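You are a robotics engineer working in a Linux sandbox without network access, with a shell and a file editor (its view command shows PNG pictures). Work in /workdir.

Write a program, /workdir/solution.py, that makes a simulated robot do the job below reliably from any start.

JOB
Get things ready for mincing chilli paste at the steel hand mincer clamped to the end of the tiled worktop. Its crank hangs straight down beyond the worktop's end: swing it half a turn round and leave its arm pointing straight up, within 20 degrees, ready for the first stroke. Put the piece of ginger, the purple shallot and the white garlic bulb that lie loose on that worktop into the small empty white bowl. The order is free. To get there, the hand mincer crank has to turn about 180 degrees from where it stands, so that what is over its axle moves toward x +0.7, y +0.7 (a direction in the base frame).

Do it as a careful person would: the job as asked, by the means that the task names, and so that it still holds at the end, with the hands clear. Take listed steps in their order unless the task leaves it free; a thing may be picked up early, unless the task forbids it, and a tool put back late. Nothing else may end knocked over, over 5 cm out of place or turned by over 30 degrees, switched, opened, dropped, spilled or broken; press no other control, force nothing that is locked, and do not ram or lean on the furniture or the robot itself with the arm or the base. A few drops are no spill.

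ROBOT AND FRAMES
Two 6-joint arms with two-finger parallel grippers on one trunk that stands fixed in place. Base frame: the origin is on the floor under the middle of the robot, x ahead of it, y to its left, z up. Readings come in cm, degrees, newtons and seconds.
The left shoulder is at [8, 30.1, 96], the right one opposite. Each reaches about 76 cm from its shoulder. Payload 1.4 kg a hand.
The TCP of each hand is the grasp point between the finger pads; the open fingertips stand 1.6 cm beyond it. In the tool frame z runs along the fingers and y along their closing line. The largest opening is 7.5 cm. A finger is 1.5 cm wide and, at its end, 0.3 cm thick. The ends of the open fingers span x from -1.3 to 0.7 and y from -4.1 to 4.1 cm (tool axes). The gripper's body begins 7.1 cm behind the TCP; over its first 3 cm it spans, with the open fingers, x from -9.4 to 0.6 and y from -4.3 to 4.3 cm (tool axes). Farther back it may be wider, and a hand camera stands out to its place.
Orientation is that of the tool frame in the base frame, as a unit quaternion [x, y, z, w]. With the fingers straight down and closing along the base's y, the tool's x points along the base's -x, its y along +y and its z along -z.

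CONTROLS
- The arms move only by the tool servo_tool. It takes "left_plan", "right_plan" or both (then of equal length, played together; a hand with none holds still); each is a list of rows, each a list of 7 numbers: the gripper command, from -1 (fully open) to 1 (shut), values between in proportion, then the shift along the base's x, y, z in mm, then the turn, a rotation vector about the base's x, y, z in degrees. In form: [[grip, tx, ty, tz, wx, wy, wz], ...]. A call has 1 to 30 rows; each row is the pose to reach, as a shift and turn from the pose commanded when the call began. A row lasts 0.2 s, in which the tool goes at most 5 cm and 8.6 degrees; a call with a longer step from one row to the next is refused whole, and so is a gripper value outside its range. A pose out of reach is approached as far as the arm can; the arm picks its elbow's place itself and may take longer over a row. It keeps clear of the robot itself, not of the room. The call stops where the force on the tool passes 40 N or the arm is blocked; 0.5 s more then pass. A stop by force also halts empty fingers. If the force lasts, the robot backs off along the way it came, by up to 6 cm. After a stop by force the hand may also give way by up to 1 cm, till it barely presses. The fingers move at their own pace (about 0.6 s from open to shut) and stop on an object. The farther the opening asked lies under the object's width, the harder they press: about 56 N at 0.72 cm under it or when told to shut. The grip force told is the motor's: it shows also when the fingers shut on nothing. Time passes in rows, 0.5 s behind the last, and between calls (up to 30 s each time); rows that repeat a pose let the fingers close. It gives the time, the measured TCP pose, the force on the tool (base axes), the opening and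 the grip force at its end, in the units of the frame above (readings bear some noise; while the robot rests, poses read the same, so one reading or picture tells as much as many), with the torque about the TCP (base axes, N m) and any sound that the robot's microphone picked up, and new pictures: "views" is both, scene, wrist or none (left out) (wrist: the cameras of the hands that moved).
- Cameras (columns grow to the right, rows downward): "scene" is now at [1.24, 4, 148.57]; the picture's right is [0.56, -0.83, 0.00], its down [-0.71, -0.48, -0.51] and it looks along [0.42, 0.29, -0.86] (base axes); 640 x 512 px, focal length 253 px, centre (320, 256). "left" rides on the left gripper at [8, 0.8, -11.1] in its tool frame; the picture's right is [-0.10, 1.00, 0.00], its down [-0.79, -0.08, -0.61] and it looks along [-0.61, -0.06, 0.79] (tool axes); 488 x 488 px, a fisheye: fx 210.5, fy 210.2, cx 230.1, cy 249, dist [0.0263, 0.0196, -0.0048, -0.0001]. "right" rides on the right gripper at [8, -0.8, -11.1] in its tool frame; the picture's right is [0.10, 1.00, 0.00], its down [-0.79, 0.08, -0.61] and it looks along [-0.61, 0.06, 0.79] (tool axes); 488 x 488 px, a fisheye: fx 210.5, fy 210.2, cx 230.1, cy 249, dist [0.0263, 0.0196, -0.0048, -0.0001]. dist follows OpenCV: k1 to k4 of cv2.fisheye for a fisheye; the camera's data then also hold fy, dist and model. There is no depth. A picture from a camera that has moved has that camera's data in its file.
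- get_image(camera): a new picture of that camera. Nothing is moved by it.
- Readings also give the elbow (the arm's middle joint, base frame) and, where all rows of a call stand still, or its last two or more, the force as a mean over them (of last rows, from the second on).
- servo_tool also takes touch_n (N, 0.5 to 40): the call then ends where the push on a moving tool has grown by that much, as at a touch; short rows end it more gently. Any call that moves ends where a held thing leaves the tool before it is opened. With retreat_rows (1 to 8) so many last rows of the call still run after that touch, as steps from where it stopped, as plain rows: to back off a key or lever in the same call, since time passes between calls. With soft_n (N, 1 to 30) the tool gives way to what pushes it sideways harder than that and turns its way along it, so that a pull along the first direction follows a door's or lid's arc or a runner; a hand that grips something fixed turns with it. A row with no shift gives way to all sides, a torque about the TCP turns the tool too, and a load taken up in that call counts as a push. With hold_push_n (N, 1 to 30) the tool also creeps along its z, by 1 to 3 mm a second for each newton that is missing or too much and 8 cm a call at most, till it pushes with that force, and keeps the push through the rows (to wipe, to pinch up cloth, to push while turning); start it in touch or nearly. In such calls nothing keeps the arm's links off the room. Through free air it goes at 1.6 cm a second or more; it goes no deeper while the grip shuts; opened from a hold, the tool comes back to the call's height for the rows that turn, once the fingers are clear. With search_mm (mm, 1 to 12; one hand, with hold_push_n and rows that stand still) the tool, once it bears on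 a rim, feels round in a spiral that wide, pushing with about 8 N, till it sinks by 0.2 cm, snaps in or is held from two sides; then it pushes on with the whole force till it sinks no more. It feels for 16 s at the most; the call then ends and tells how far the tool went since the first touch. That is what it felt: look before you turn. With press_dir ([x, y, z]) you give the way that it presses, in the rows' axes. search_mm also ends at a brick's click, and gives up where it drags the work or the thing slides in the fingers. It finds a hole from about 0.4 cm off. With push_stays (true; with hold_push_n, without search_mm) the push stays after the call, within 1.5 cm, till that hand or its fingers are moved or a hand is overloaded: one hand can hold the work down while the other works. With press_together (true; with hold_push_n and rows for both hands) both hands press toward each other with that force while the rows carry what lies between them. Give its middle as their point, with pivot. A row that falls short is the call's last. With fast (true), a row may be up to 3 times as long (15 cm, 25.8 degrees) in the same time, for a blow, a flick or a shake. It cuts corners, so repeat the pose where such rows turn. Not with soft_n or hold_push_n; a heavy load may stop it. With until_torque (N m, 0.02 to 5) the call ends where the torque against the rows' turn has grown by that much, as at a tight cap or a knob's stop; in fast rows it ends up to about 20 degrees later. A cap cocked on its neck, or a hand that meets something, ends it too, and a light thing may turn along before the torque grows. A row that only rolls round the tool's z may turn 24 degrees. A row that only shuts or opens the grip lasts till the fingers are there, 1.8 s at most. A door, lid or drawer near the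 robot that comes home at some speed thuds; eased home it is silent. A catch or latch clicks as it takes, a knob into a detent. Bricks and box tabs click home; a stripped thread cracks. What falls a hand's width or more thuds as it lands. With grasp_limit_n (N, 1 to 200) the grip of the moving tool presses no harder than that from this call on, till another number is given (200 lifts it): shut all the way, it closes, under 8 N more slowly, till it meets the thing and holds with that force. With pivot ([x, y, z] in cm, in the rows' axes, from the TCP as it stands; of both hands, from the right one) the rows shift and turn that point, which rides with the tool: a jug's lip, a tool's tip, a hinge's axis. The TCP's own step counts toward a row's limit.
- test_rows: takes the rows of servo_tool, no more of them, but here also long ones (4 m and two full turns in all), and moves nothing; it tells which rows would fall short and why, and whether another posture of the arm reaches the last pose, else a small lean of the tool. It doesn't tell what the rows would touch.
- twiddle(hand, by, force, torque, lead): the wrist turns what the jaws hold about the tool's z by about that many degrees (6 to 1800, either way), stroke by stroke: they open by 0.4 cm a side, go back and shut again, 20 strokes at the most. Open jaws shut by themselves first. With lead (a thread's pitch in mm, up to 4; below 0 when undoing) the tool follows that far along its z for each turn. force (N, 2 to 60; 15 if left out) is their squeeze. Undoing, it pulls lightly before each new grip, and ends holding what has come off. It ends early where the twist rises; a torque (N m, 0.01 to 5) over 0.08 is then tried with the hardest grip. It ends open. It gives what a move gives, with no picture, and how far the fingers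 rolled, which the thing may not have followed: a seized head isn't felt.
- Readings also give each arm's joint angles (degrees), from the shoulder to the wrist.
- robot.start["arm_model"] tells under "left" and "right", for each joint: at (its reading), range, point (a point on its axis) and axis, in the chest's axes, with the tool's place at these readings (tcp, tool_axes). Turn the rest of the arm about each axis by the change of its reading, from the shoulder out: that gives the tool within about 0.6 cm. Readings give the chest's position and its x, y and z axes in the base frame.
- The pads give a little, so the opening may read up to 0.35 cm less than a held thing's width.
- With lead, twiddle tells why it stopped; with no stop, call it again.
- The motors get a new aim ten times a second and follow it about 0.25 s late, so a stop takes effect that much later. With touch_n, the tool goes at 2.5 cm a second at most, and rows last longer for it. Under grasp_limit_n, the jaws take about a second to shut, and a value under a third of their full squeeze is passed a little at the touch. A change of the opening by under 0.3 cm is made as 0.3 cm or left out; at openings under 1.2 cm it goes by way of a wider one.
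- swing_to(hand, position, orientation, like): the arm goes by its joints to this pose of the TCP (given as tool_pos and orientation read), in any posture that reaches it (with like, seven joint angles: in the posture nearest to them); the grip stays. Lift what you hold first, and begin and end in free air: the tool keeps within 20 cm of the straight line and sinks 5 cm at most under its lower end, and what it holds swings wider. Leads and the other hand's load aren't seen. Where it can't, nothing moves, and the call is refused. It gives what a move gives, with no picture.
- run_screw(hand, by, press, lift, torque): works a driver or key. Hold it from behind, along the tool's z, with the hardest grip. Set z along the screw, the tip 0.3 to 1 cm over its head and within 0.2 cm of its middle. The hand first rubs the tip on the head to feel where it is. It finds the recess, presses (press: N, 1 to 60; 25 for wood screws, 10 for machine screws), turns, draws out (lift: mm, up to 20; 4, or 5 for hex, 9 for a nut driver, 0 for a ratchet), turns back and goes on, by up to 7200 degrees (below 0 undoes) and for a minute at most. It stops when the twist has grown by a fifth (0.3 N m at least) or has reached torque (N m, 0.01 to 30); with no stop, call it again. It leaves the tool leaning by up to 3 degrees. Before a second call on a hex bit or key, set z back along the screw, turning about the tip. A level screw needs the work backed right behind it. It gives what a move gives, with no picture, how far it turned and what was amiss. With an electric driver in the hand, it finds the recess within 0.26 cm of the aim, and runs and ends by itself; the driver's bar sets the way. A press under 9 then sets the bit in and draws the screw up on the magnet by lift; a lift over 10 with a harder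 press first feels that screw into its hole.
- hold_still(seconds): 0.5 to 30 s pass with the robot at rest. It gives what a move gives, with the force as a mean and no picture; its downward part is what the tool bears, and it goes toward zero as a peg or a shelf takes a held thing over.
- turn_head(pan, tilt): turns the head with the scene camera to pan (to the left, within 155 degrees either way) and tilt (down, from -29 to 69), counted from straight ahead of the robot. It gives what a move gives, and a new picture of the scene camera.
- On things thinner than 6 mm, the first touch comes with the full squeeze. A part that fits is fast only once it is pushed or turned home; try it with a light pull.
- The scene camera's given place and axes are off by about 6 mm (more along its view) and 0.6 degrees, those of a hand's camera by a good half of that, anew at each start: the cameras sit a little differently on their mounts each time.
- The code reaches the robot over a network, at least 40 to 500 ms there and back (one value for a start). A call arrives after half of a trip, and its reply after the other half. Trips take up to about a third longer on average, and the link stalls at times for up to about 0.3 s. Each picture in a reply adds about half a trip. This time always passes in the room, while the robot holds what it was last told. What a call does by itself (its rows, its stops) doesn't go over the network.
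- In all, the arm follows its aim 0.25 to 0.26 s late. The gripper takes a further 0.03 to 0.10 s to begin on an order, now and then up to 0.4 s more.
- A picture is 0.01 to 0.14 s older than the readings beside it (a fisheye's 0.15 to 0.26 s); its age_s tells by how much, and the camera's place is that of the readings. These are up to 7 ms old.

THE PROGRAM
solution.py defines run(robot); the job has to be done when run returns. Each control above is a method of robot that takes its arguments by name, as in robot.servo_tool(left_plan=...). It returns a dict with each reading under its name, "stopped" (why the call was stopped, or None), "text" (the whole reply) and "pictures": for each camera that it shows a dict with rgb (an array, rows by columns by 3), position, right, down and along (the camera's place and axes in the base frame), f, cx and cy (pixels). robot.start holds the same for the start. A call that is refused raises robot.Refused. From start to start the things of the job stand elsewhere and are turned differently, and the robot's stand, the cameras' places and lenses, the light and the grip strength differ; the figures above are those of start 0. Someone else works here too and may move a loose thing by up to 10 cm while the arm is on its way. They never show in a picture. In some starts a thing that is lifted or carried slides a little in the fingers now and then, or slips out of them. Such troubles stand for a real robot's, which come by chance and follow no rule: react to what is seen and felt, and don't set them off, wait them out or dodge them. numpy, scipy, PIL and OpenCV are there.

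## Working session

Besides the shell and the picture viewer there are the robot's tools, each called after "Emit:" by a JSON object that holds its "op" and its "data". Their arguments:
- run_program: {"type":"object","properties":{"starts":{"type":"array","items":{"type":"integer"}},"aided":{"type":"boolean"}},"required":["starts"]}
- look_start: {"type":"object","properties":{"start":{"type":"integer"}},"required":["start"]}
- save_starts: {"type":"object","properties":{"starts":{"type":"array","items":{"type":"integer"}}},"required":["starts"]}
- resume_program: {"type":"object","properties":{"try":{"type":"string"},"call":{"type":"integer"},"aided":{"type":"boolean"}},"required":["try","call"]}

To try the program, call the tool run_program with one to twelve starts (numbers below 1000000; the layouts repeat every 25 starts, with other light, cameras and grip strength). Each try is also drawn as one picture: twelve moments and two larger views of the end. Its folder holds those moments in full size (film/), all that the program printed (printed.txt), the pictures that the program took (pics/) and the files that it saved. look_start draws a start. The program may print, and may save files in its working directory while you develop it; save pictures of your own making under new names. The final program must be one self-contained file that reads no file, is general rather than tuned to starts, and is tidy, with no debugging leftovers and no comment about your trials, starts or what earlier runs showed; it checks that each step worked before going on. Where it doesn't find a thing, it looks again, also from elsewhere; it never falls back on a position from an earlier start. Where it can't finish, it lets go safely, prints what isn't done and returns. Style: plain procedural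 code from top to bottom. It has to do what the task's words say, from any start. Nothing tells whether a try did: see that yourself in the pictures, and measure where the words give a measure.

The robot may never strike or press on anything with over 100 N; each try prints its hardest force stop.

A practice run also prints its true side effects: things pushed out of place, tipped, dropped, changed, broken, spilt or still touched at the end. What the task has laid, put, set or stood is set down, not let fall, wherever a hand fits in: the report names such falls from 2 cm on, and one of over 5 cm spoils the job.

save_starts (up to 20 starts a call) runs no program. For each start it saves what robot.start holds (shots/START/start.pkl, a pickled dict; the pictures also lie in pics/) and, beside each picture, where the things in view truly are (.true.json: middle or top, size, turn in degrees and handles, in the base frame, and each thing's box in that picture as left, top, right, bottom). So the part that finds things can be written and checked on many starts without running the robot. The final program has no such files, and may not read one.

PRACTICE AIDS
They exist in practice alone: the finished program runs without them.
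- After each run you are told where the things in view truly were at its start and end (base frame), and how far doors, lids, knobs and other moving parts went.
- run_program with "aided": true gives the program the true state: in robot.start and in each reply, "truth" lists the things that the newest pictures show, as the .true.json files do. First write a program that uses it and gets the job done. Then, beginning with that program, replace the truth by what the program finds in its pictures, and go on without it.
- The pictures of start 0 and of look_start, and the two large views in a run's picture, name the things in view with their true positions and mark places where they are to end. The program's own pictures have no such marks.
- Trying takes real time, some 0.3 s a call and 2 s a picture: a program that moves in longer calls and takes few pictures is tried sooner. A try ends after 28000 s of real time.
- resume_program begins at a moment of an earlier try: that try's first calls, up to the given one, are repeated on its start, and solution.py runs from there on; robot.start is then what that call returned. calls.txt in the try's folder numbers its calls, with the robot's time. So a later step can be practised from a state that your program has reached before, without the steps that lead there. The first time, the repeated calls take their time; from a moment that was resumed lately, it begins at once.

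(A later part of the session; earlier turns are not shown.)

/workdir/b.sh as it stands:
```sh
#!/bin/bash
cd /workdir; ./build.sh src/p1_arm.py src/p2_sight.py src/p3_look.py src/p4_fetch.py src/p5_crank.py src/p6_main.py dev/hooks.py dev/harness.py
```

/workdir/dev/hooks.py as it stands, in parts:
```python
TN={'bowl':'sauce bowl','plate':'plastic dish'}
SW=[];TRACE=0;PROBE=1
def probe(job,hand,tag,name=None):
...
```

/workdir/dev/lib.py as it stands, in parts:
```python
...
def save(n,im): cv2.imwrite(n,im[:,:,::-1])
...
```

```bash
cd /workdir; cat src/p3_look.py src/p4_fetch.py; cat dev/harness.py; cat dev/summ.py; cat dev/mos.py
```

```text
# ---------------------------------------------------------------- looking round

SAFE_LEVEL = WORKTOP + 7.6  # over the bowl's rim
PARKED = {"left": ([31.0, 37.5, 99.0], 15), "right": ([29.0, -35.0, 99.0], 0)}  # place and heading
WITHIN_REACH = np.array([50.0, 5.0, WORKTOP]), 36  # middle and radius of what is searched on the worktop
HEAD_AIMS = [(10, 54), (-5, 58), (22, 50)]
# Reach, height over the worktop, lean and roll of the hand for the views that calibrate an arm.
SURVEY_POSES = [(48, 16, 12, 85), (40, 18, 25, 0), (50, 15, 35, -85)]


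def tool_points(arm, gap=None):
    """Points on a hand and on what it holds, in the tool frame."""
    parts = hand_parts(arm.gap if gap is None else gap)
    return np.vstack(parts if arm.load is None else [*parts, arm.load.points])


def carried(points, places, turns):
    """Points of the tool frame in the room, for each of many poses."""
    return places[:, None] + points @ turns.as_matrix().transpose(0, 2, 1)


def travel(job, hand, place, turn):
    """Go to a true pose by the joints, rising where the hand would dip toward what stands on the worktop."""
    arm = job.arms[hand]
    path = np.linspace(arm.aim + arm.offsets, joints_for(hand, np.array(place), turn), 17)
    places, turns = tool_pose(hand, path)
    rise = np.maximum(SAFE_LEVEL - carried(tool_points(arm), places, turns)[..., 2].min(1), 0)
    arrived = play(job, hand, motor_joints(job, hand, places + rise[:, None] * UP, turns), pace=2.8)
    return arrived and np.linalg.norm(true_pose(job, hand)[0] - places[-1] - rise[-1] * UP) < 3


def park(job, hand):
    """Take an arm out of the head camera's view and out of the other arm's way."""
    place, heading = PARKED[hand]
    if np.linalg.norm(true_pose(job, hand)[0] - place) > 4:
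        travel(job, hand, place, hand_turn(heading, 12))


def take_view(job, camera):
    """A new picture of a camera, worked up."""
    if camera in job.arms:
        play(job, camera, [job.arms[camera].aim])
    return make_view(job, camera, job.robot.get_image(camera=camera)["pictures"][camera])


def head_view(job, pan, tilt):
    """Turn the head and work its picture up."""
    job.reading = job.robot.turn_head(pan=pan, tilt=tilt)
    return make_view(job, "scene", job.reading["pictures"]["scene"])


def through_bowl(job, view, ray, margin=0.2):
    """Whether a ray goes into the bowl's opening, made wider by a margin."""
    if "bowl" not in job.things:
        return False
    bowl = job.things["bowl"].place
    return np.linalg.norm(meet_plane(view, ray, bowl) - bowl) < KINDS["bowl"].radius + margin


def is_gone(view, name, place):
    """Whether the bare worktop shows where a thing has been."""
    ground = ground_colour(view, place, 14)
    if ground is None:
        return False
    seen = bare(sample(view, view.colour - ground, grid_around(place, 0.6 * KINDS[name].radius, 0.2)))
    return np.nan_to_num(seen).mean() > 0.55


def follow_things(job, view, still_within=1.5):
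    """Find again in a view what stands on the worktop, where it was or moved. Gives the names of what was seen."""
    seen = []
    for name, thing in list(job.things.items()):
        place = np.r_[job.marks[thing.mark].place[:2], WORKTOP + KINDS[name].level]
        sight = spot(view, name, place, 13 if name == "bowl" else 6 if np.isinf(still_within) else 3)
        if sight is None and np.isfinite(still_within) and is_gone(view, name, place):
            sight = spot(view, name, place, 14)
        if sight is not None and (name not in LOOSE or not through_bowl(job, view, sight.ray)):
            note_sight(job, view, name, sight, still_within)
            seen.append(name)
    return seen


def refit(job, view):
    """Calibrate with a new view, and take the places of the things in it from that view."""
    calibrate(job)
    for name, thing in job.things.items():
        if thing.mark in view.sights:
            thing.place = meet_plane(view, view.sights[thing.mark].ray, np.array([0, 0, WORKTOP + KINDS[name].level]))


def look(job, hand):
    """Look at the worktop with a hand's camera. Gives the view and the names of what was seen."""
    view = take_view(job, hand)
    seen = follow_things(job, view)
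    refit(job, view)
    return view, seen


def spot_anywhere(job, view, name):
    """Search a view for a thing anywhere within reach on the worktop."""
    middle, reach = WITHIN_REACH
    sight = spot(view, name, middle + KINDS[name].level * UP, reach)
    return None if sight is None or (name in LOOSE and through_bowl(job, view, sight.ray)) else sight


def spot_in_bowl(job, view, name):
    """Search a view for a thing inside the bowl."""
    bowl = job.things["bowl"].place
    sight = spot(view, name, np.r_[bowl[:2], WORKTOP + 1.5 + KINDS[name].level], 4.5, lambda points: 1, bowl)
    return sight if sight is not None and through_bowl(job, view, sight.ray, -0.4) else None


def map_clutter(job, view):
    """Note how far each place of the worktop is from whatever else lies on it."""
    middle, reach = WITHIN_REACH
    points = grid_around(middle + UP, reach + 12, 0.5)
    ground = ground_colour(view, middle, reach)
    if ground is None:
        return
    colour = sample(view, view.colour - ground, points)
    plain = cv2.morphologyEx((bare(colour) == 1).astype(np.uint8), cv2.MORPH_OPEN, np.ones((3, 3), np.uint8))
    top = np.zeros_like(plain)
    outlines = cv2.findContours(plain, cv2.RETR_EXTERNAL, cv2.CHAIN_APPROX_SIMPLE)[0]
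    cv2.fillConvexPoly(top, cv2.convexHull(max(outlines, key=cv2.contourArea)), 1)
    clutter = (cv2.erode(top, np.ones((5, 5), np.uint8)) > 0) & (np.linalg.norm(colour[..., :2], axis=2) > 0.08)
    for name, thing in job.things.items():
        if name in LOOSE or name == "bowl":
            kind = KINDS[name]
            shown = meet_plane(view, view.turn.inv().apply(thing.place - view.place), middle + UP)
            for centre in (thing.place, shown):
                clutter &= np.linalg.norm((points - centre)[..., :2], axis=2) > kind.radius + kind.length / 2 + 1.8
    job.clutter = points[0, 0, :2], 0.5 * cv2.distanceTransform((~clutter).astype(np.uint8), cv2.DIST_L2, 3)


def survey_views(job, hand, middle):
    """Three views of the worktop from well above it, with the hand in quite different postures."""
    base = ARM_BASE[hand]
    toward = unit((middle - base)[:2])
    heading = np.degrees(np.arctan2(toward[1], toward[0]))
    set_gap(job, hand, FULL_GAP)
    views = []
    for reach, height, lean, roll in SURVEY_POSES:
        place = np.r_[base[:2] + reach * toward, WORKTOP + height]
        travel(job, hand, place, hand_turn(heading, lean, roll * np.sign(base[1])))
        views.append(take_view(job, hand))
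    return views


def ready_arm(job, hand):
    """Clear the way for an arm, and calibrate it at its first use."""
    park(job, OTHER[hand])
    if job.arms[hand].calibrated:
        return
    places = [thing.place for name, thing in job.things.items() if name != "plate"]
    views = survey_views(job, hand, np.mean(places, 0) if places else WITHIN_REACH[0])
    for still_within in (np.inf, 1.5):
        calibrate(job)
        for view in views:
            view.sights = {}
            follow_things(job, view, still_within)
    calibrate(job)
    for thing in job.things.values():
        thing.place = job.marks[thing.mark].place
    job.arms[hand].calibrated = True




# ---------------------------------------------------------------- into the bowl

OPENING = {"ginger": 6.8, "garlic": FULL_GAP, "shallot": 6.2}
TIP_CLEARANCE = {"ginger": 0.45, "garlic": 0.8, "shallot": 0.5}  # fingertips over the worktop in a grasp
SQUEEZE = 20  # N
SHOVE_GAP, SHOVE_LENGTH = 1.4, 9.0  # the opening and the stroke with which a hemmed-in thing is pushed clear
WORST_COST = 60  # a plan that costs more is out of reach or touches something
# Points between the hand's camera and the TCP, which must stay free for it to see what is taken.
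SIGHT_LINE = np.array([[6.0, 0.0, -7.5], [4.0, 0.0, -4.5], [2.5, 0.0, -2.5]])
# The bowl's inside: heights over the worktop at these distances from its axis.
BOWL_INSIDE = [0.0, 2.0, 3.0, 4.0, 4.8, 5.3, 5.6], [0.8, 0.9, 1.3, 2.2, 3.5, 4.7, 5.6]


def distance_to(job, name, points):
    """For each set of points, the least distance to a thing that stands on the worktop."""
    thing, kind = job.things[name], KINDS[name]
    away = (points - thing.place)[..., :2]
    if kind.length:
        away -= np.clip(away @ thing.axis[:2], -kind.length / 2, kind.length / 2)[..., None] * thing.axis[:2]
    return np.maximum(np.linalg.norm(away, axis=-1) - kind.radius, points[..., 2] - WORKTOP - kind.height).min(-1)


def clearance(job, points, but):
    """For each set of points, the least distance to all that stands on the worktop but one thing."""
    room = np.full(points.shape[:-2], 10.0)
    if job.clutter is not None:
        corner, distances = job.clutter
        column, row = np.moveaxis(np.clip((points[..., :2] - corner) / 0.5, 0, len(distances) - 1).astype(int), -1, 0)
        room = np.maximum(distances[row, column], points[..., 2] - WORKTOP - 3).min(-1)
    return np.min([room] + [distance_to(job, name, points) for name in job.things if name != but], 0)


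def raised(points, places, turns):
    """These poses, straight up at the height where all of the points pass over the bowl."""
    return places + np.maximum(SAFE_LEVEL - carried(points, places, turns)[..., 2].min(1), 0)[:, None] * UP


def posture_cost(job, hand, places, turns, points):
    """What speaks against coming straight down to each pose: joints near their limits, the camera near the worktop."""
    margin = np.minimum(joint_margin(motor_joints(job, hand, places, turns)),
                        joint_margin(motor_joints(job, hand, raised(points, places, turns), turns)))
    camera = carried(hand_parts(0)[3], places, turns)[..., 2].min(1) - WORKTOP
    return (np.maximum(10 - margin, 0) / 8) ** 2 + np.maximum(4 - camera, 0) ** 2 + 100 * (margin < 0)


def grasp_places(job, name, turns):
    """The TCP's places for taking a thing as deep as the worktop allows, and where along the fingers it then lies."""
    axes = turns.as_matrix()
    across = -0.35 + 0.6 * np.maximum(-axes[:, 2, 0], 0)
    places = job.things[name].place - across[:, None] * axes[:, :, 0]
    tips = box_points([-0.6, 0.65], np.array([-1, 1]) * (OPENING[name] / 2 + 0.2), 1.6)
    depth = np.maximum(WORKTOP + TIP_CLEARANCE[name] - carried(tips, places, turns)[..., 2].min(1), 0) / -axes[:, 2, 2]
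    return places - depth[:, None] * axes[:, :, 2], depth


def plan_grasp(job, hand, name, rather=None):
    """The best way for a hand to take a thing, staying with an orientation that it would rather keep."""
    axis = job.things[name].axis
    along = 0 if axis is None else np.degrees(np.arctan2(axis[1], axis[0]))
    headings = np.arange(0, 360, 12) if axis is None else np.add.outer([0, 180], np.arange(-24, 25, 6)).ravel()
    heading, lean, side = box_points(along + headings, [-24, -16, -8, 0, 8, 16, 24, 31, 38], np.arange(-15, 16, 5)).T
    turns = hand_turn(heading, lean, 0, side)
    if rather is not None:
        turns = Rotation.concatenate([turns, rather])
    axes = turns.as_matrix()
    places, depth = grasp_places(job, name, turns)
    points = np.vstack([*hand_parts(OPENING[name]), SIGHT_LINE])
    hand_points = carried(points, places, turns)
    room = clearance(job, hand_points, name)
    cost = posture_cost(job, hand, places, turns, points) + 1.5 * np.maximum(2 - room, 0) ** 2
    cost += 30 * (room < 0.2) + 100 * ((room < -0.3) | (distance_to(job, "bowl", hand_points) < 0.7))
    cost += (axes[:, 2, 0] / 0.5) ** 2 + (axes[:, 2, 1] / 0.2) ** 2 + (np.maximum(depth - 0.7, 0) / 0.35) ** 2
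    if axis is not None:
        cost += (axes[:, :, 1] @ axis / 0.2) ** 2
    if rather is not None:
        cost += (turns * rather.inv()).magnitude() * 2
    for failed in job.arms[hand].failed[name]:
        cost += 2 * ((turns * failed.inv()).magnitude() < 0.5)
    best = cost.argmin()
    return SimpleNamespace(cost=cost[best], place=places[best], turn=turns[best], room=room[best], depth=depth[best],
                           above=raised(points, places, turns)[best])


def held_shape(job, name, place, turn):
    """A thing's middle, its axis and points on it in the frame of a tool that has shut on it."""
    thing = job.things[name]
    middle = turn.inv().apply(thing.place - place) * [1, 0, 1]
    axis = None if thing.axis is None else unit(turn.inv().apply(thing.axis) * [1, 0.5, 1])
    return SimpleNamespace(name=name, middle=middle, axis=axis, points=thing_points(name, middle, axis))


def bowl_floor(job, points, margin):
    """The height of the bowl and of what lies in it under these points, or within a margin of them."""
    bowl = job.things["bowl"].place * [1, 1, 0]
    out = np.linalg.norm((points - bowl)[..., :2], axis=-1)
    floor = WORKTOP + np.interp(out + margin, *BOWL_INSIDE) * (out < 7.5 + margin)
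    for content in job.in_bowl.values():
        for middle, radius in content.balls:
            cap = radius ** 2 - np.sum((points - bowl - middle)[..., :2] ** 2, -1)
            floor = np.where(cap > 0, np.maximum(floor, middle[2] + np.sqrt(np.abs(cap))), floor)
    return floor


def plan_release(job, hand, load, gap, rather=None):
    """The pose in which a hand sets its load down lowest in the bowl and can open and draw back there."""
    bowl = job.things["bowl"].place
    toward = bowl - ARM_BASE[hand]
    heading, lean, roll = box_points(np.degrees(np.arctan2(toward[1], toward[0])) + np.array([-30, 0, 30]),
                                     np.arange(0, 64, 7), np.arange(-130, 131, 20)).T
    turns = hand_turn(heading, lean, roll + heading - heading.mean())
    if rather is not None:
        turns = Rotation.concatenate([turns, rather])
    fingers = np.vstack(hand_parts(gap + 1.0))
    places = bowl - 2.5 * UP - turns.apply(load.middle)
    cost = posture_cost(job, hand, places, turns, np.vstack([fingers, load.points]))
    cost += (1 + turns.as_matrix()[:, 2, 2]) + (turns.as_matrix()[:, 2, 1] / 0.6) ** 2
    if load.axis is not None:
        cost += (turns.apply(load.axis)[:, 2] / 0.3) ** 2
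    if rather is not None:
        cost += 2 * np.sqrt((turns * rather.inv()).magnitude())
    fit = np.argsort(cost)[:60]
    rings = [0.7] if load.axis is not None else [1.2, 1.8, 2.4, 3.0]
    spots = [[0, 0, 0]] + [[far * np.cos(at), far * np.sin(at), 0] for far in rings for at in np.arange(12) * np.pi / 6]
    each = np.repeat(fit, len(spots))
    places, turns, cost = places[each] + np.tile(spots, (len(fit), 1)), turns[each], cost[each]
    hand_points = carried(np.vstack([fingers, fingers - 3 * UP]), places, turns)
    load_points = carried(load.points, places, turns)
    rest = (bowl_floor(job, load_points, 0) - load_points[..., 2]).max(1) - 0.2
    rise = np.maximum((bowl_floor(job, hand_points, 0.6) - hand_points[..., 2]).max(1), rest) + 0.2
    places = places + rise[:, None] * UP
< truncated lines 301-317 >
...       costs[hand] = grasp.cost + release.cost + 2 * len(job.arms[hand].failed[name])
        print("  plan", name, hand, "%.1f %.1f room %.1f depth %.2f fall %.1f" % (grasp.cost, release.cost, grasp.room, grasp.depth, release.fall), joints_for(hand, grasp.place, grasp.turn).round(), joints_for(hand, release.place, release.turn).round())  #DBG
    return min(costs, key=costs.get)


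def rise_clear(job, hand):
    """Take the hand, with what it holds, straight up over everything."""
    place, turn = true_pose(job, hand)
    above = raised(tool_points(job.arms[hand]), place[None], Rotation.concatenate([turn]))[0]
    return move_straight(job, hand, above + 0.5 * UP, turn)


def close_in(job, hand, name):
    """Bring the open fingers round a thing, looking on the way. Tells whether they got there."""
    job.arms[hand].gap = OPENING[name]
    grasp = plan_grasp(job, hand, name)
    for _ in range(4):
        if grasp.cost > WORST_COST or not travel(job, hand, grasp.above, grasp.turn) or name not in look(job, hand)[1]:
            return False
        before, grasp = grasp, plan_grasp(job, hand, name, grasp.turn)
        if np.linalg.norm(grasp.place - before.place) < 2 and (grasp.turn * before.turn.inv()).magnitude() < 0.3:
            break
    if grasp.cost > WORST_COST:
        return False
    place, turn, turns = grasp.place, grasp.turn, Rotation.concatenate([grasp.turn])
    if not travel(job, hand, grasp.above, turn):
        return False
    for height in (KINDS[name].height, 0):
        if not move_straight(job, hand, place + height * UP, turn) or not (height or settle(job, hand, place, turn)):
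            return False
        if name not in look(job, hand)[1]:
            return height == 0 and not is_gone(job.views[-1], name, job.things[name].place)
        before, place = place, grasp_places(job, name, turns)[0][0]
        print("  near", name, height, "shift", place - before, "off", true_pose(job, hand)[0] - place, "landmark", job.marks[job.things[name].mark].place - job.things[name].place)  #DBG
        room = clearance(job, carried(tool_points(job.arms[hand]), place[None], turns), name)[0]
        if np.linalg.norm(place - before) > 2 or room < min(grasp.room - 0.5, 0.2):
            return False
    return settle(job, hand, place, turn, within=0.3)


def shut_on(job, hand, name):
    """Shut the fingers on a thing, and again a little higher where a fingertip catches on the worktop's edge."""
    for _ in range(3):
        place, turn = true_pose(job, hand)
        if set_gap(job, hand, 0, grasp_limit_n=SQUEEZE) < 2 * KINDS[name].radius + 1.3:
            job.arms[hand].load = held_shape(job, name, place, turn)
            return
        print("  CAUGHT", name)  #DBG
        set_gap(job, hand, OPENING[name])
        settle(job, hand, place + 0.4 * UP, turn)


def holds(job, hand):
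    """Whether a load is between the fingers."""
    load = job.arms[hand].load
    if load is None or "left the tool" in job.reading["text"]:
        return False
    return job.reading[hand + "_finger_gap"] > KINDS[load.name].radius and job.reading[hand + "_grasp_force"] > 3


def see_bowl(job, hand, release):
    """Make sure of the bowl's place before going down into it, looking from ever farther off."""
    back = release.turn.apply([-3.0, 0, -3.0])
    for view_from in (release.above + back, release.above + 2 * back + 3 * UP, release.above + 10 * UP - [8, 0, 0]):
        if not travel(job, hand, view_from, release.turn) or not holds(job, hand):
            return False
        if "bowl" in look(job, hand)[1]:
            return True
    return False


def let_go(job, hand):
    """Open just enough to leave the load where it is, and draw back from it."""
    arm = job.arms[hand]
    set_gap(job, hand, job.reading[hand + "_finger_gap"] + 1.1)
    probe(job, hand, "open", "ginger")  #DBG
    arm.load = None
    place, turn = true_pose(job, hand)
    # The joints' friction lets the hand follow sideways before it follows upward, so it is eased up first.
    for back in (0, 3):
        move_straight(job, hand, place + 1.3 * UP - back * turn.apply(UP), turn, pace=1.0)
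    probe(job, hand, "back", "ginger")  #DBG
    rise_clear(job, hand)


def note_in_bowl(job, name, middle, axis, seen):
    """Keep where a thing lies in the bowl, as balls placed from the bowl's axis, and whether it was seen there."""
    kind = KINDS[name]
    middle = middle - job.things["bowl"].place * [1, 1, 0]
    balls = [(middle, 0.85 * kind.radius)]
    if axis is not None:
        balls += [(middle + at * kind.length * axis, size * kind.radius)
                  for at, size in ((-0.55, 0.55), (-0.28, 0.72), (0.28, 0.72), (0.55, 0.55))]
    job.in_bowl[name] = SimpleNamespace(balls=balls, seen=seen)
    job.things.pop(name, None)


def check_bowl(job, hand, release):
    """Look from over the bowl at where its contents have come to lie."""
    job.arms[hand].gap = FULL_GAP
    travel(job, hand, release.above + release.turn.apply([-3.0, 0, -3.0]), release.turn)
    view = look(job, hand)[0]
    for name in list(job.in_bowl):
        sight = spot_in_bowl(job, view, name)
        print("    bowl", name, view.score, view.info, None if sight is None else (sight.place - job.things["bowl"].place))  #DBG
        if sight is not None:
            note_in_bowl(job, name, sight.place, sight.axis, seen=True)


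def set_into_bowl(job, hand):
    """Carry the load over the bowl, lower it in and let go. Tells whether it was let go there."""
    load, gap = job.arms[hand].load, job.reading[hand + "_finger_gap"]
    release = plan_release(job, hand, load, gap)
    for _ in range(4):
        if release.cost > WORST_COST or not see_bowl(job, hand, release):
            return False
        before, release = release, plan_release(job, hand, load, gap, release.turn)
        if np.linalg.norm(release.place - before.place) < 4 and (release.turn * before.turn.inv()).magnitude() < 0.4:
            break
    print("  release %.1f fall %.1f" % (release.cost, release.fall), release.place + release.turn.apply(load.middle) - job.things["bowl"].place)  #DBG
    if release.cost > WORST_COST or not travel(job, hand, release.above, release.turn):
        return False
    if move_straight(job, hand, release.place, release.turn, pace=1.0):
        probe(job, hand, "first")  #DBG
        settle(job, hand, release.place, release.turn, within=0.35, most=1.0)
    if not holds(job, hand) or np.linalg.norm(true_pose(job, hand)[0] - release.place) > 1.8:
        return False
    probe(job, hand, "down")  #DBG
    let_go(job, hand)
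    middle = release.place + release.turn.apply(load.middle) - release.fall * UP
    note_in_bowl(job, load.name, middle, None if load.axis is None else release.turn.apply(load.axis), seen=False)
    check_bowl(job, hand, release)
    probe(job, hand, "after", load.name)  #DBG
    return True


def carry_back(job, hand, place, turn):
    """Lower the load again to where it was taken from."""
    rise_clear(job, hand)
    travel(job, hand, raised(tool_points(job.arms[hand]), place[None], Rotation.concatenate([turn]))[0], turn)
    move_straight(job, hand, place, turn, pace=1.0)


def fetch(job, name):
    """Take a thing from the worktop and set it into the bowl. Tells whether every step went well."""
    hand = choose_hand(job, name)
    park(job, OTHER[hand])
    fake_move(job, name)  #DBG
    arrived = close_in(job, hand, name)
    job.misses[name] = 0 if arrived else job.misses[name] + 1
    place, turn = true_pose(job, hand)
    if arrived:
        shut_on(job, hand, name)
    if holds(job, hand):
        del job.things[name]
        rise_clear(job, hand)
        probe(job, hand, "lifted")  #DBG
        fake_slip(job, hand)  #DBG
        if holds(job, hand) and set_into_bowl(job, hand):
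            return True
    job.arms[hand].failed[name].append(turn)
    if holds(job, hand):
        carry_back(job, hand, place, turn)
    let_go(job, hand)
    return False


def track_cost(job, name, ways):
    """What speaks against sliding a thing along each way: other things, the worktop's edges, a place out of reach."""
    track = job.things[name].place + np.multiply.outer([0, 2, SHOVE_LENGTH - 1.5], ways)
    room_now, room_soon, room_then = clearance(job, track[..., None, :], name)
    astray = np.linalg.norm(track - WITHIN_REACH[0], axis=2)
    to_edges = np.array([-TO_WALL, OFF_END]).T
    outermost = (np.array([mark.place for mark in job.marks]) @ to_edges).max(0)
    barred = (room_soon < np.minimum(room_now - 0.2, 2.5)) | (astray[-1] > np.maximum(astray[0], 14))
    barred |= (track[-1] @ to_edges > outermost + 0.5).any(1)
    return 2 * np.maximum(7 - room_then, 0) + 0.5 * astray[-1] + 100 * barred


def plan_shove(job, hand, name):
    """The best way for a hand to push a thing into the open with its fingertips."""
    thing, points = job.things[name], np.vstack(hand_parts(SHOVE_GAP))
    toward = thing.place - ARM_BASE[hand]
    postures = box_points(np.arange(0, 56, 9), np.arange(-105, 106, 35), np.arange(-30, 31, 15))
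    bearings = np.arange(24) * np.pi / 12
    turns = hand_turn(np.degrees(np.arctan2(toward[1], toward[0])), *np.repeat(postures, len(bearings), 0).T)
    ways = np.tile(np.c_[np.cos(bearings), np.sin(bearings), 0 * bearings], (len(postures), 1))
    behind = ((thing.place - thing_points(name, thing.place, thing.axis)) @ ways.T).max(0) + 1.8
    places = thing.place - behind[:, None] * ways - turns.apply(1.2 * UP)
    places += (WORKTOP + 0.6 - carried(points, places, turns)[..., 2].min(1))[:, None] * UP
    ends = places + SHOVE_LENGTH * ways
    # On the way the fingertips follow in the thing's track, which may lead under the bowl's rim.
    checks = (points, places, None), (points[points[:, 2] < -1], (places + ends) / 2, name), (points, ends, name)
    room = np.min([clearance(job, carried(part, at, turns), but) for part, at, but in checks], 0)
    cost = posture_cost(job, hand, places, turns, points) + posture_cost(job, hand, ends, turns, points)
    cost += track_cost(job, name, ways) + 2 * np.maximum(1.5 - room, 0) ** 2 + 100 * (room < 0)
    cost += 2 * np.sum(turns.apply([0, 1, 0]) * ways, 1) ** 2 + (places[:, 2] - WORKTOP - 2) ** 2
    best = cost.argmin()
    return SimpleNamespace(hand=hand, cost=cost[best], place=places[best], turn=turns[best], end=ends[best],
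                           above=raised(points, places, turns)[best])


def shove(job, name):
    """Push a thing that the fingers can't get round out of its place, unless it or the bowl is moved meanwhile."""
    job.misses[name] = 0
    push = min((plan_shove(job, hand, name) for hand in job.arms), key=lambda plan: plan.cost)
    print("STOP shove", name, push.hand, "%.1f" % push.cost, "at", job.things[name].place - job.things["bowl"].place, job.things[name].axis, "way", push.end - push.place)  #DBG
    if push.cost > WORST_COST:
        return
    hand, before = push.hand, np.array([thing.place for thing in job.things.values()])
    park(job, OTHER[hand])
    job.arms[hand].gap = FULL_GAP
    if not travel(job, hand, push.above, push.turn):
        return
    look(job, hand)
    if np.abs([thing.place for thing in job.things.values()] - before).max() > 2.5:
        print("STOP shove: moved")  #DBG
        return
    set_gap(job, hand, SHOVE_GAP)
    if move_straight(job, hand, push.place, push.turn) and settle(job, hand, push.place, push.turn, within=0.3):
        move_straight(job, hand, push.end, push.turn, pace=0.6)
    probe(job, hand, "shoved", name)  #DBG
    let_go(job, hand)


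# ======================= dev harness (not part of the final program)
import pickle, traceback
import builtins
OUT = open('dbg.txt', 'w')
def print(*a):
    builtins.print(*a, file=OUT, flush=True)
    if str(a[0]).startswith(('Not', 'STOP', 'FETCH', 'Trace', 'Stopped')): builtins.print(*a)
LOG = []
TR = {'hand mincer crank': dict(now=0, handles=[np.zeros(3)])}
TAG = ['']
class Spy:
    def __init__(self, robot):
        self.r = robot; self.start = robot.start; self.Refused = robot.Refused; self.keep('start', {}, robot.start)
    def keep(self, name, kw, r):
        for t in r.get('truth') or []: TR[t['name']] = t
        LOG.append(dict(call=name, kw=kw, tag=TAG[0], r=dict(r), TR=dict(TR)))
        if 'out of reach' in r.get('text', ''): print('STOP-REACH', len(LOG) - 1, [l for l in r['text'].split('\n') if 'out of reach' in l])
        if r.get('stopped'): print('STOPPED', len(LOG) - 1, name, r['stopped'])
    def __getattr__(self, name):
        f = getattr(self.r, name)
        def g(*a, **kw):
            r = f(*a, **kw); self.keep(name, kw, r); return r
        return g
np.set_printoptions(suppress=True, linewidth=200, precision=2, legacy='1.25')
_run = run
def run(robot):
    try:
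        _run(Spy(robot))
    except Exception:
        print(traceback.format_exc())
    finally:
        pickle.dump(LOG, open('log.pkl', 'wb'))
"""summ.py run [starts]: events and end state from the truth in the logs"""
import sys,glob,pickle,re,numpy as np
np.set_printoptions(suppress=True,linewidth=200,precision=1)
run=sys.argv[1]
for d in sorted(glob.glob('/workdir/runs/%s_start*'%run),key=lambda d:int(d.split('start')[1])):
    s=int(d.split('start')[1])
    if sys.argv[2:] and str(s) not in sys.argv[2:]: continue
    L=pickle.load(open(d+'/log.pkl','rb'));ev=[];last={};heldsince={}
    shut=False
    for i,e in enumerate(L):
        if e['kw'].get('grasp_limit_n',0)>10: shut=True
        for t in e['r'].get('truth') or []:
            n=t['name']
            if n not in('ginger','garlic','shallot','sauce bowl'): continue
            c=np.array(t['centre'])
            if n in last and np.linalg.norm((c-last[n])[:2])>1.5 and c[2]<76.9 and last[n][2]<76.9 and (n=='sauce bowl' or np.linalg.norm((c-last['sauce bowl'])[:2])>5): ev.append('%s moved %s@%d'%(n,(c-last[n])[:2],i))
            last[n]=c
    T=L[-1]['TR'];B=np.array(T['sauce bowl']['centre']);txt=open(d+'/dbg.txt').read()
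    B0=[e['TR']['sauce bowl'] for e in L if 'sauce bowl' in e['TR']][0]
    fin=' '.join('%s r%.1f z%.1f'%(n[:2],np.linalg.norm((T[n]['centre']-B)[:2]),T[n]['centre'][2]-73.9) for n in('ginger','garlic','shallot'))
    down=[float(x.split()[-1]) for x in re.findall(r'down \w+ from bowl \[([^\]]*)\]',txt)]
    print(s,fin,'down',down,'bowl %.1f %d'%(np.linalg.norm(B-B0['centre']),(T['sauce bowl']['yaw']-B0['yaw']+180)%360-180),'crank',re.findall(r'^crank (\S+) seen (\S+) true (\S+)',txt,re.M),'fails',txt.count('FETCH'),'caught',txt.count('CAUGHT'),'unseen',len(re.findall(r'bowl \w+ .* None$',txt,re.M)),*ev)
import sys
from lib import *
def mosaic(ims,cols,size=None):
    if size: ims=[cv2.resize(i,size,interpolation=cv2.INTER_AREA if size[0]<i.shape[1] else cv2.INTER_CUBIC) for i in ims]
    while len(ims)%cols: ims.append(ims[0]*0)
    return np.vstack([np.hstack(ims[i:i+cols]) for i in range(0,len(ims),cols)])
def lab(im,t):
    im=np.ascontiguousarray(im).copy();cv2.putText(im,str(t),(5,22),0,.7,(255,255,0),2);return im
```

```bash
cd /workdir; python3 -c "
from PIL import Image
import glob
fs=['158_scene','160_scene','165_left','169_left','172_left','155_left']
ims=[Image.open('runs/032_start320/pics/%s.png'%f).convert('RGB').resize((500,440)) for f in fs]
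M=Image.new('RGB',(1500,880))
for i,m in enumerate(ims): M.paste(m,((i%3)*500,(i//3)*440))
M.save('dev/m.png')"; ls runs/032_start320/film
```

```text
00_0s.png
01_19s.png
02_44s.png
03_80s.png
04_99s.png
05_126s.png
06_159s.png
07_202s.png
08_232s.png
09_309s.png
10_368s.png
11_430s.png
```

View /workdir/dev/m.png

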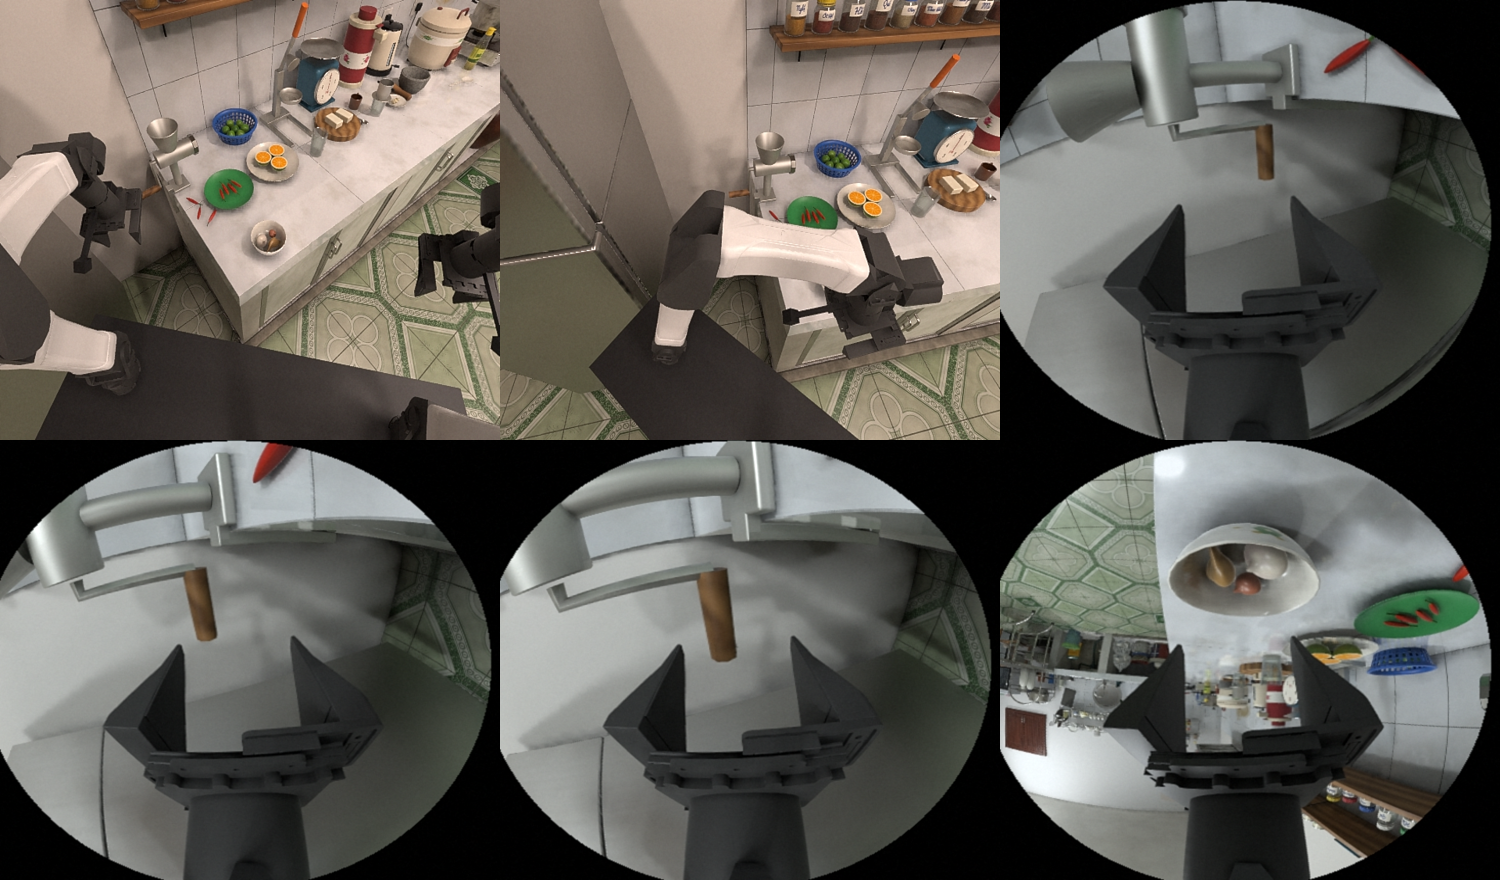

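```bash
cd /workdir; sed -i 's/^SW=\[\];TRACE=0;PROBE=1/SW=[];TRACE=0;PROBE=0/' dev/hooks.py; ./b.sh; head -3 dev/hooks.py; wc -l solution.py
```

```text
1472 solution.py

TN={'bowl':'sauce bowl','plate':'plastic dish'}
SW=[];TRACE=0;PROBE=0
1472 solution.py
```

Emit:
{"op": "run_program", "data": {"starts": [320,2623,1421,825]}}

```text
start 320: the program ran to its end; ended at 282 s after 160 calls; force stops 0; side effects: none; picture: runs/033_start320/film.png
truly, at the start (base frame, cm): hand mincer crank middle [61.9, 49.8, 79.6], turned to 0.0 degrees (shut 0.0, open 360.0); ginger middle [48.2, 13.4, 75.2], turned 156.0 degrees; sauce bowl middle [58.7, 4.9, 76.7], turned -135.0 degrees; shallot middle [39.7, 3.7, 75.4], turned -134.0 degrees; garlic middle [54.6, -4.9, 75.8], turned -53.0 degrees; chilli middle [56.8, 24.9, 74.5], turned 165.0 degrees; chilli middle [57.1, 30.3, 74.4], turned 6.0 degrees; chilli middle [62.0, 34.5, 74.5], turned -109.0 degrees
truly, at the end (base frame, cm): hand mincer crank middle [61.6, 49.4, 97.3], turned to 176.6 degrees (shut 0.0, open 360.0); ginger middle [59.8, 5.6, 76.7], turned 127.0 degrees; sauce bowl middle [58.7, 5.0, 76.7], turned -135.0 degrees; shallot middle [59.9, 1.8, 77.7], turned 174.0 degrees; garlic middle [56.6, 3.1, 77.3], turned 174.0 degrees; chilli middle [57.1, 30.3, 74.4], turned 6.0 degrees; chilli middle [56.8, 24.9, 74.5], turned 165.0 degrees; chilli middle [62.0, 34.5, 74.5], turned -109.0 degrees; chilli middle [66.7, 23.7, 75.2], turned -150.0 degrees
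truly, parts that move: hand mincer crank turns from 0 (shut) to 360 (open) degrees: 0 at the start, 0 to 176.6 on the way, 176.6 at the end

start 2623: the program ran to its end; ended at 476 s after 291 calls; force stops 0; side effects: none; picture: runs/033_start2623/film.png
truly, at the start (base frame, cm): hand mincer crank middle [61.9, 49.8, 79.6], turned to 0.0 degrees (shut 0.0, open 360.0); ginger middle [48.0, 16.6, 75.2], turned 38.0 degrees; sauce bowl middle [66.5, -5.5, 76.7], turned -43.0 degrees; shallot middle [55.2, 6.8, 75.4], turned 52.0 degrees; garlic middle [42.1, 6.4, 75.8], turned -17.0 degrees; chilli middle [56.8, 24.9, 74.5], turned 165.0 degrees; chilli middle [57.1, 30.3, 74.4], turned 6.0 degrees; chilli middle [62.0, 34.5, 74.5], turned -109.0 degrees
truly, at the end (base frame, cm): hand mincer crank middle [61.0, 48.9, 79.7], turned to 368.3 degrees (shut 0.0, open 360.0); ginger middle [66.3, -3.9, 76.7], turned 11.0 degrees; sauce bowl middle [66.5, -5.5, 76.7], turned -43.0 degrees; shallot middle [64.2, -7.3, 76.8], turned -30.0 degrees; garlic middle [68.3, -7.4, 77.4], turned -112.0 degrees; chilli middle [57.1, 30.3, 74.4], turned 6.0 degrees; chilli middle [56.8, 24.9, 74.5], turned 165.0 degrees; chilli middle [62.0, 34.5, 74.5], turned -109.0 degrees; chilli middle [66.7, 23.7, 75.2], turned -150.0 degrees
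truly, parts that move: hand mincer crank turns from 0 (shut) to 360 (open) degrees: 0 at the start, -40.3 to 546.9 on the way, 368.3 at the end
Not done: the crank is not seen to point up.

start 1421: the program ran to its end; ended at 307 s after 209 calls; force stops 0; side effects: none; picture: runs/033_start1421/film.png
truly, at the start (base frame, cm): hand mincer crank middle [58.4, 53.3, 79.6], turned to 0.0 degrees (shut 0.0, open 360.0); ginger middle [43.8, 15.6, 75.2], turned -143.0 degrees; sauce bowl middle [58.9, 2.6, 76.7], turned 30.0 degrees; shallot middle [51.8, 14.1, 75.4], turned 124.0 degrees; garlic middle [48.4, 7.3, 75.8], turned 136.0 degrees; chilli middle [53.6, 33.8, 74.4], turned 6.0 degrees; chilli middle [53.2, 28.5, 74.5], turned 165.0 degrees; chilli middle [58.5, 38.0, 74.5], turned -109.0 degrees; chilli middle [63.1, 27.2, 75.2], turned -150.0 degrees; chilli middle [65.6, 26.3, 75.3], turned 40.0 degrees
truly, at the end (base frame, cm): hand mincer crank middle [58.6, 53.5, 97.3], turned to 181.5 degrees (shut 0.0, open 360.0); ginger middle [57.4, 2.3, 76.7], turned -158.0 degrees; sauce bowl middle [58.0, 1.3, 76.7], turned 18.0 degrees; shallot middle [60.7, 0.7, 76.9], turned 69.0 degrees; garlic middle [57.9, -1.4, 77.3], turned -162.0 degrees; chilli middle [53.6, 33.8, 74.4], turned 6.0 degrees; chilli middle [53.2, 28.5, 74.5], turned 165.0 degrees; chilli middle [58.5, 38.0, 74.5], turned -109.0 degrees; chilli middle [63.1, 27.2, 75.2], turned -150.0 degrees; chilli middle [65.6, 26.3, 75.3], turned 40.0 degrees
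truly, parts that move: hand mincer crank turns from 0 (shut) to 360 (open) degrees: 0 at the start, 0 to 181.5 on the way, 181.5 at the end
STOP-REACH 48 ["right hand out of reach, approached as far as the arm can: row 1 (row 1: the arm can't take that pose from this posture; short by 0.0 cm and 3.0 degrees)"]
FETCH FAILED garlic
FETCH FAILED shallot

start 825: the program ran to its end; ended at 264 s after 151 calls; force stops 0; side effects: none; picture: runs/033_start825/film.png
truly, at the start (base frame, cm): hand mincer crank middle [58.4, 53.3, 79.6], turned to 0.0 degrees (shut 0.0, open 360.0); ginger middle [40.6, 16.4, 75.2], turned -30.0 degrees; sauce bowl middle [57.4, 4.9, 76.7], turned -162.0 degrees; shallot middle [41.3, 3.8, 75.4], turned 162.0 degrees; garlic middle [46.1, -2.3, 75.8], turned -40.0 degrees; chilli middle [53.6, 33.8, 74.4], turned 6.0 degrees; chilli middle [53.2, 28.5, 74.5], turned 165.0 degrees; chilli middle [58.5, 38.0, 74.5], turned -109.0 degrees; chilli middle [63.1, 27.2, 75.2], turned -150.0 degrees; chilli middle [65.6, 26.3, 75.3], turned 40.0 degrees; plastic dish middle [65.8, 24.7, 75.0], turned -135.0 degrees; chilli middle [66.4, 23.7, 75.3], turned -131.0 degrees
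truly, at the end (base frame, cm): hand mincer crank middle [58.3, 53.2, 97.3], turned to 179.0 degrees (shut 0.0, open 360.0); ginger middle [58.8, 5.3, 76.7], turned 96.0 degrees; sauce bowl middle [57.4, 5.0, 76.7], turned -161.0 degrees; shallot middle [57.4, 1.4, 77.8], turned -8.0 degrees; garlic middle [55.2, 5.6, 77.3], turned -1.0 degrees; chilli middle [53.6, 33.8, 74.4], turned 6.0 degrees; chilli middle [53.2, 28.5, 74.5], turned 165.0 degrees; chilli middle [58.5, 38.0, 74.5], turned -109.0 degrees; chilli middle [63.1, 27.2, 75.2], turned -150.0 degrees; chilli middle [65.6, 26.3, 75.3], turned 40.0 degrees; plastic dish middle [65.8, 24.7, 75.0], turned -135.0 degrees
truly, parts that move: hand mincer crank turns from 0 (shut) to 360 (open) degrees: 0 at the start, 0 to 179 on the way, 179 at the end
```

```bash
cd /workdir; for s in 2623 320; do echo == $s; cut -c1-220 runs/033_start$s/dbg.txt | grep -v -E "stock|plan |near|bowl " ; done
```

```text
== 2623
survey 45.0 ['bowl', 'plate', 'ginger', 'garlic', 'shallot'] {}
  release 2.1 fall 1.0 [-0.61  0.35 -1.78]
  release 4.6 fall 2.0 [ 1.2  -2.08 -0.01]
  release 2.4 fall 1.3 [-1.56 -0.9  -0.92]
survey 182.6 ['bowl', 'plate'] {'ginger': True, 'garlic': True, 'shallot': True}
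  grip 18 True (0.97, 0.1) [76.82 -6.03 78.52]
  grip 13 True (0.83, 0.0) [75.94 -6.3  79.16]
  grip 7 True (0.65, 0.0) [76.57 -6.26 79.05]
crank 180.6 seen 210 true 0 168(0):6.1/76.8 176(0):6.7/76.9 181(0):6.8/77.0
  grip 18 False (0.94, 0.2) [83.3  -9.2  97.93]
  grip 13 True (1.34, 0.0) [79.35 -4.14 99.88]
  grip 7 True (1.52, 0.0) [ 78.15  -5.36 100.1 ]
crank 181.6 seen 8 true 0 205(0):2.0/72.6 197(0):4.0/72.8 182(0):4.2/74.1
  grip 18 True (0.95, 0.07) [75.25 -6.03 78.59]
  grip 13 True (0.84, 0.0) [74.32 -6.23 79.25]
  grip 7 True (0.67, 0.0) [74.98 -6.22 79.15]
crank 187.2 seen -9 true 0 173(0):6.0/76.8 180(0):6.6/76.9 187(0):7.1/76.9
  grip 18 True (0.98, 0.09) [78.56 -6.09 78.62]
  grip 13 True (0.82, 0.0) [77.63 -6.35 79.28]
  grip 7 True (0.65, 0.0) [78.27 -6.3  79.16]
crank 180.9 seen 210 true 0 170(0):5.9/77.3 177(0):6.5/77.5 181(0):7.0/77.5
  grip 18 False (0.92, 0.21) [83.3  -9.2  97.93]
  grip 13 True (1.33, 0.0) [79.26 -4.06 99.86]
  grip 7 True (1.57, 0.0) [ 77.99  -5.39 100.13]
crank 179.1 seen 9 true 0 204(0):2.0/72.4 196(0):3.9/72.7 179(0):3.7/74.2
Not done: the crank is not seen to point up.
== 320
survey 48.4 ['bowl', 'plate', 'ginger', 'garlic', 'shallot'] {}
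  release -0.8 fall 0.3 [ 0.7   0.   -2.81]
  release 4.4 fall 2.0 [-1.56 -0.9   0.15]
  release 3.1 fall 1.7 [ 1.5 -2.6 -0.4]
survey 200.5 ['bowl', 'plate'] {'ginger': True, 'garlic': True, 'shallot': True}
  grip 18 True (0.93, 0.0) [78.47 -6.4  78.  ]
  grip 13 True (0.66, 0.0) [78.77 -6.05 77.69]
  grip 7 True (0.68, 0.0) [78.34 -6.14 77.83]
crank 180.7 seen 177 true 0 170(0):5.3/77.4 177(0):5.6/77.4 181(0):6.1/77.4
```

```bash
cd /workdir; cut -c1-220 runs/033_start1421/dbg.txt | grep -v -E "stock"; cat dev/replay.py
```

```text
survey 39.6 ['bowl', 'plate', 'ginger', 'garlic', 'shallot'] {}
  plan ginger left 0.6 1.1 room 1.7 depth 0.84 fall 1.8 [-19.  45.  92.  37.  -6. -45.] [-27.  62.  60.  34.  14. 107.]
  plan ginger right 2.1 -0.7 room 2.4 depth 0.98 fall 0.6 [52. 62. 66. 16. 12. 16.] [ 31.  64.  60.  13.   0. -10.]
  near ginger 2.7 shift [0.26 0.15 0.  ] off [-0.26  0.08  3.56] landmark [-0.49 -0.28  0.1 ]
  near ginger 0 shift [0.53 0.23 0.  ] off [-0.8  -0.23 -0.03] landmark [-1.09 -0.5   0.18]
  release -0.8 fall 0.3 [ 0.    0.7  -2.75]
STOP-REACH 48 ["right hand out of reach, approached as far as the arm can: row 1 (row 1: the arm can't take that pose from this posture; short by 0.0 cm and 3.0 degrees)"]
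    bowl ginger 0.86347294 (0.54, 0.0) [ 0.11  0.49 -2.75]
  plan garlic left 0.8 3.5 room 1.4 depth 0.82 fall 1.1 [-29.  59.  65.  48.  -1.  -5.] [-24.  65.  55.  24.  22.   7.]
  plan garlic right 1.8 4.6 room 1.7 depth 0.97 fall 1.0 [45. 62. 62. 33. 22. 41.] [ 25.  56.  70.  18. -23. -28.]
  near garlic 3.7 shift [-0.13  0.03  0.  ] off [ 0.31 -0.15  4.71] landmark [ 0.13 -0.03 -0.02]
FETCH FAILED garlic
survey 113.0 ['bowl', 'plate', 'garlic', 'shallot'] {'ginger': True}
  plan shallot left 0.0 -0.1 room 2.0 depth 0.70 fall 1.3 [-15.  59.  67.  54.   0. -87.] [-25.  64.  60.  20.  22.  26.]
  plan shallot right 6.5 0.7 room 1.1 depth 1.31 fall 1.7 [44. 70. 51. 21.  1.  9.] [ 32.  61.  63.  22.   1. -49.]
  near shallot 3.1 shift [0.4  0.36 0.  ] off [-0.09 -0.42  3.48] landmark [-0.18 -0.27  0.02]
FETCH FAILED shallot
survey 138.1 ['bowl', 'plate', 'garlic', 'shallot'] {'ginger': True}
  plan garlic left 0.9 4.0 room 1.4 depth 0.74 fall 0.4 [-38.  53.  82.  40. -15. 106.] [-26.  62.  61.  19.  21.  45.]
  plan garlic right 1.9 4.6 room 1.5 depth 0.97 fall 0.9 [45. 63. 59. 34. 21. 41.] [ 25.  58.  67.  19. -23. -28.]
  near garlic 3.7 shift [0.11 0.12 0.  ] off [-1.43 -0.42  3.35] landmark [ 0.67 -0.13 -0.46]
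  near garlic 0 shift [ 0.73 -0.24  0.  ] off [-0.84  0.18 -0.23] landmark [-0.15  0.06 -0.17]
  release 4.1 fall 1.8 [ 0.   -2.4  -0.02]
    bowl ginger 0.7527404 (0.43, 0.0) [-0.24  1.04 -2.75]
    bowl garlic 0.6647524 (36, 1.76) [ 0.08 -2.38 -2.35]
  plan shallot left 0.2 2.4 room 2.3 depth 0.82 fall 1.9 [-18.  61.  62.  52.  -6. -54.] [-32.  64.  57.  23. -21. -26.]
  plan shallot right 4.2 2.8 room 1.4 depth 0.95 fall 1.6 [43. 72. 47. 23. -3. -4.] [34. 69. 47. 27. 21. 26.]
  near shallot 3.1 shift [0.09 0.11 0.  ] off [ 0.24 -0.08  3.64] landmark [-0.49 -0.07 -0.05]
  near shallot 0 shift [ 0.   -0.08  0.  ] off [0.2  0.07 0.32] landmark [-0.35 -0.14  0.01]
  release 3.0 fall 1.3 [ 3.    0.   -1.05]
    bowl ginger 0.8071581 (0.63, 0.0) [-0.11  1.04 -2.75]
    bowl garlic 0.45960373 (23, 1.91) [ 0.34 -2.99 -2.35]
    bowl shallot 0.8696974 (41, 0.98) [ 3.34 -0.67 -2.65]
survey 235.7 ['bowl', 'plate'] {'ginger': True, 'garlic': True, 'shallot': True}
  grip 18 True (0.89, 0.0) [79.52 -3.2  77.49]
  grip 13 True (0.75, 0.0) [79.   -3.33 77.84]
  grip 7 True (0.65, 0.0) [79.48 -3.26 77.76]
crank 180.5 seen 192 true 0 169(0):4.9/79.0 176(0):5.1/79.1 180(0):5.3/79.1
"""Replays a logged run through the run's (or the current) code. usage: replay(run,start,patch,current)"""
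import pickle,os,sys,numpy as np
class End(BaseException): pass
class Fake:
    Refused=type('Refused',(Exception,),{})
    def __init__(s,L): s.L=L;s.i=0;s.start=L[0]['r']
    def __getattr__(s,name):
        def g(**kw):
            s.i+=1
            if s.i>=len(s.L) or s.L[s.i]['call']!=name: print('replay ends at',s.i,name);raise End
            return s.L[s.i]['r']
        return g
def replay(run,start,patch=None,current=False):
    d='/workdir/runs/%s_start%d/'%(run,start);L=pickle.load(open(d+'log.pkl','rb'))
    os.makedirs('/tmp/rp',exist_ok=True);os.chdir('/tmp/rp')
    G={'__name__':'sol'};exec(open('/workdir/solution.py' if current else d+'solution.py').read(),G)
    F=Fake(L);G['FAKE']=F
    if patch: patch(G)
    try: G['_run'](G['Spy'](F))
    except End: pass
    return G
```

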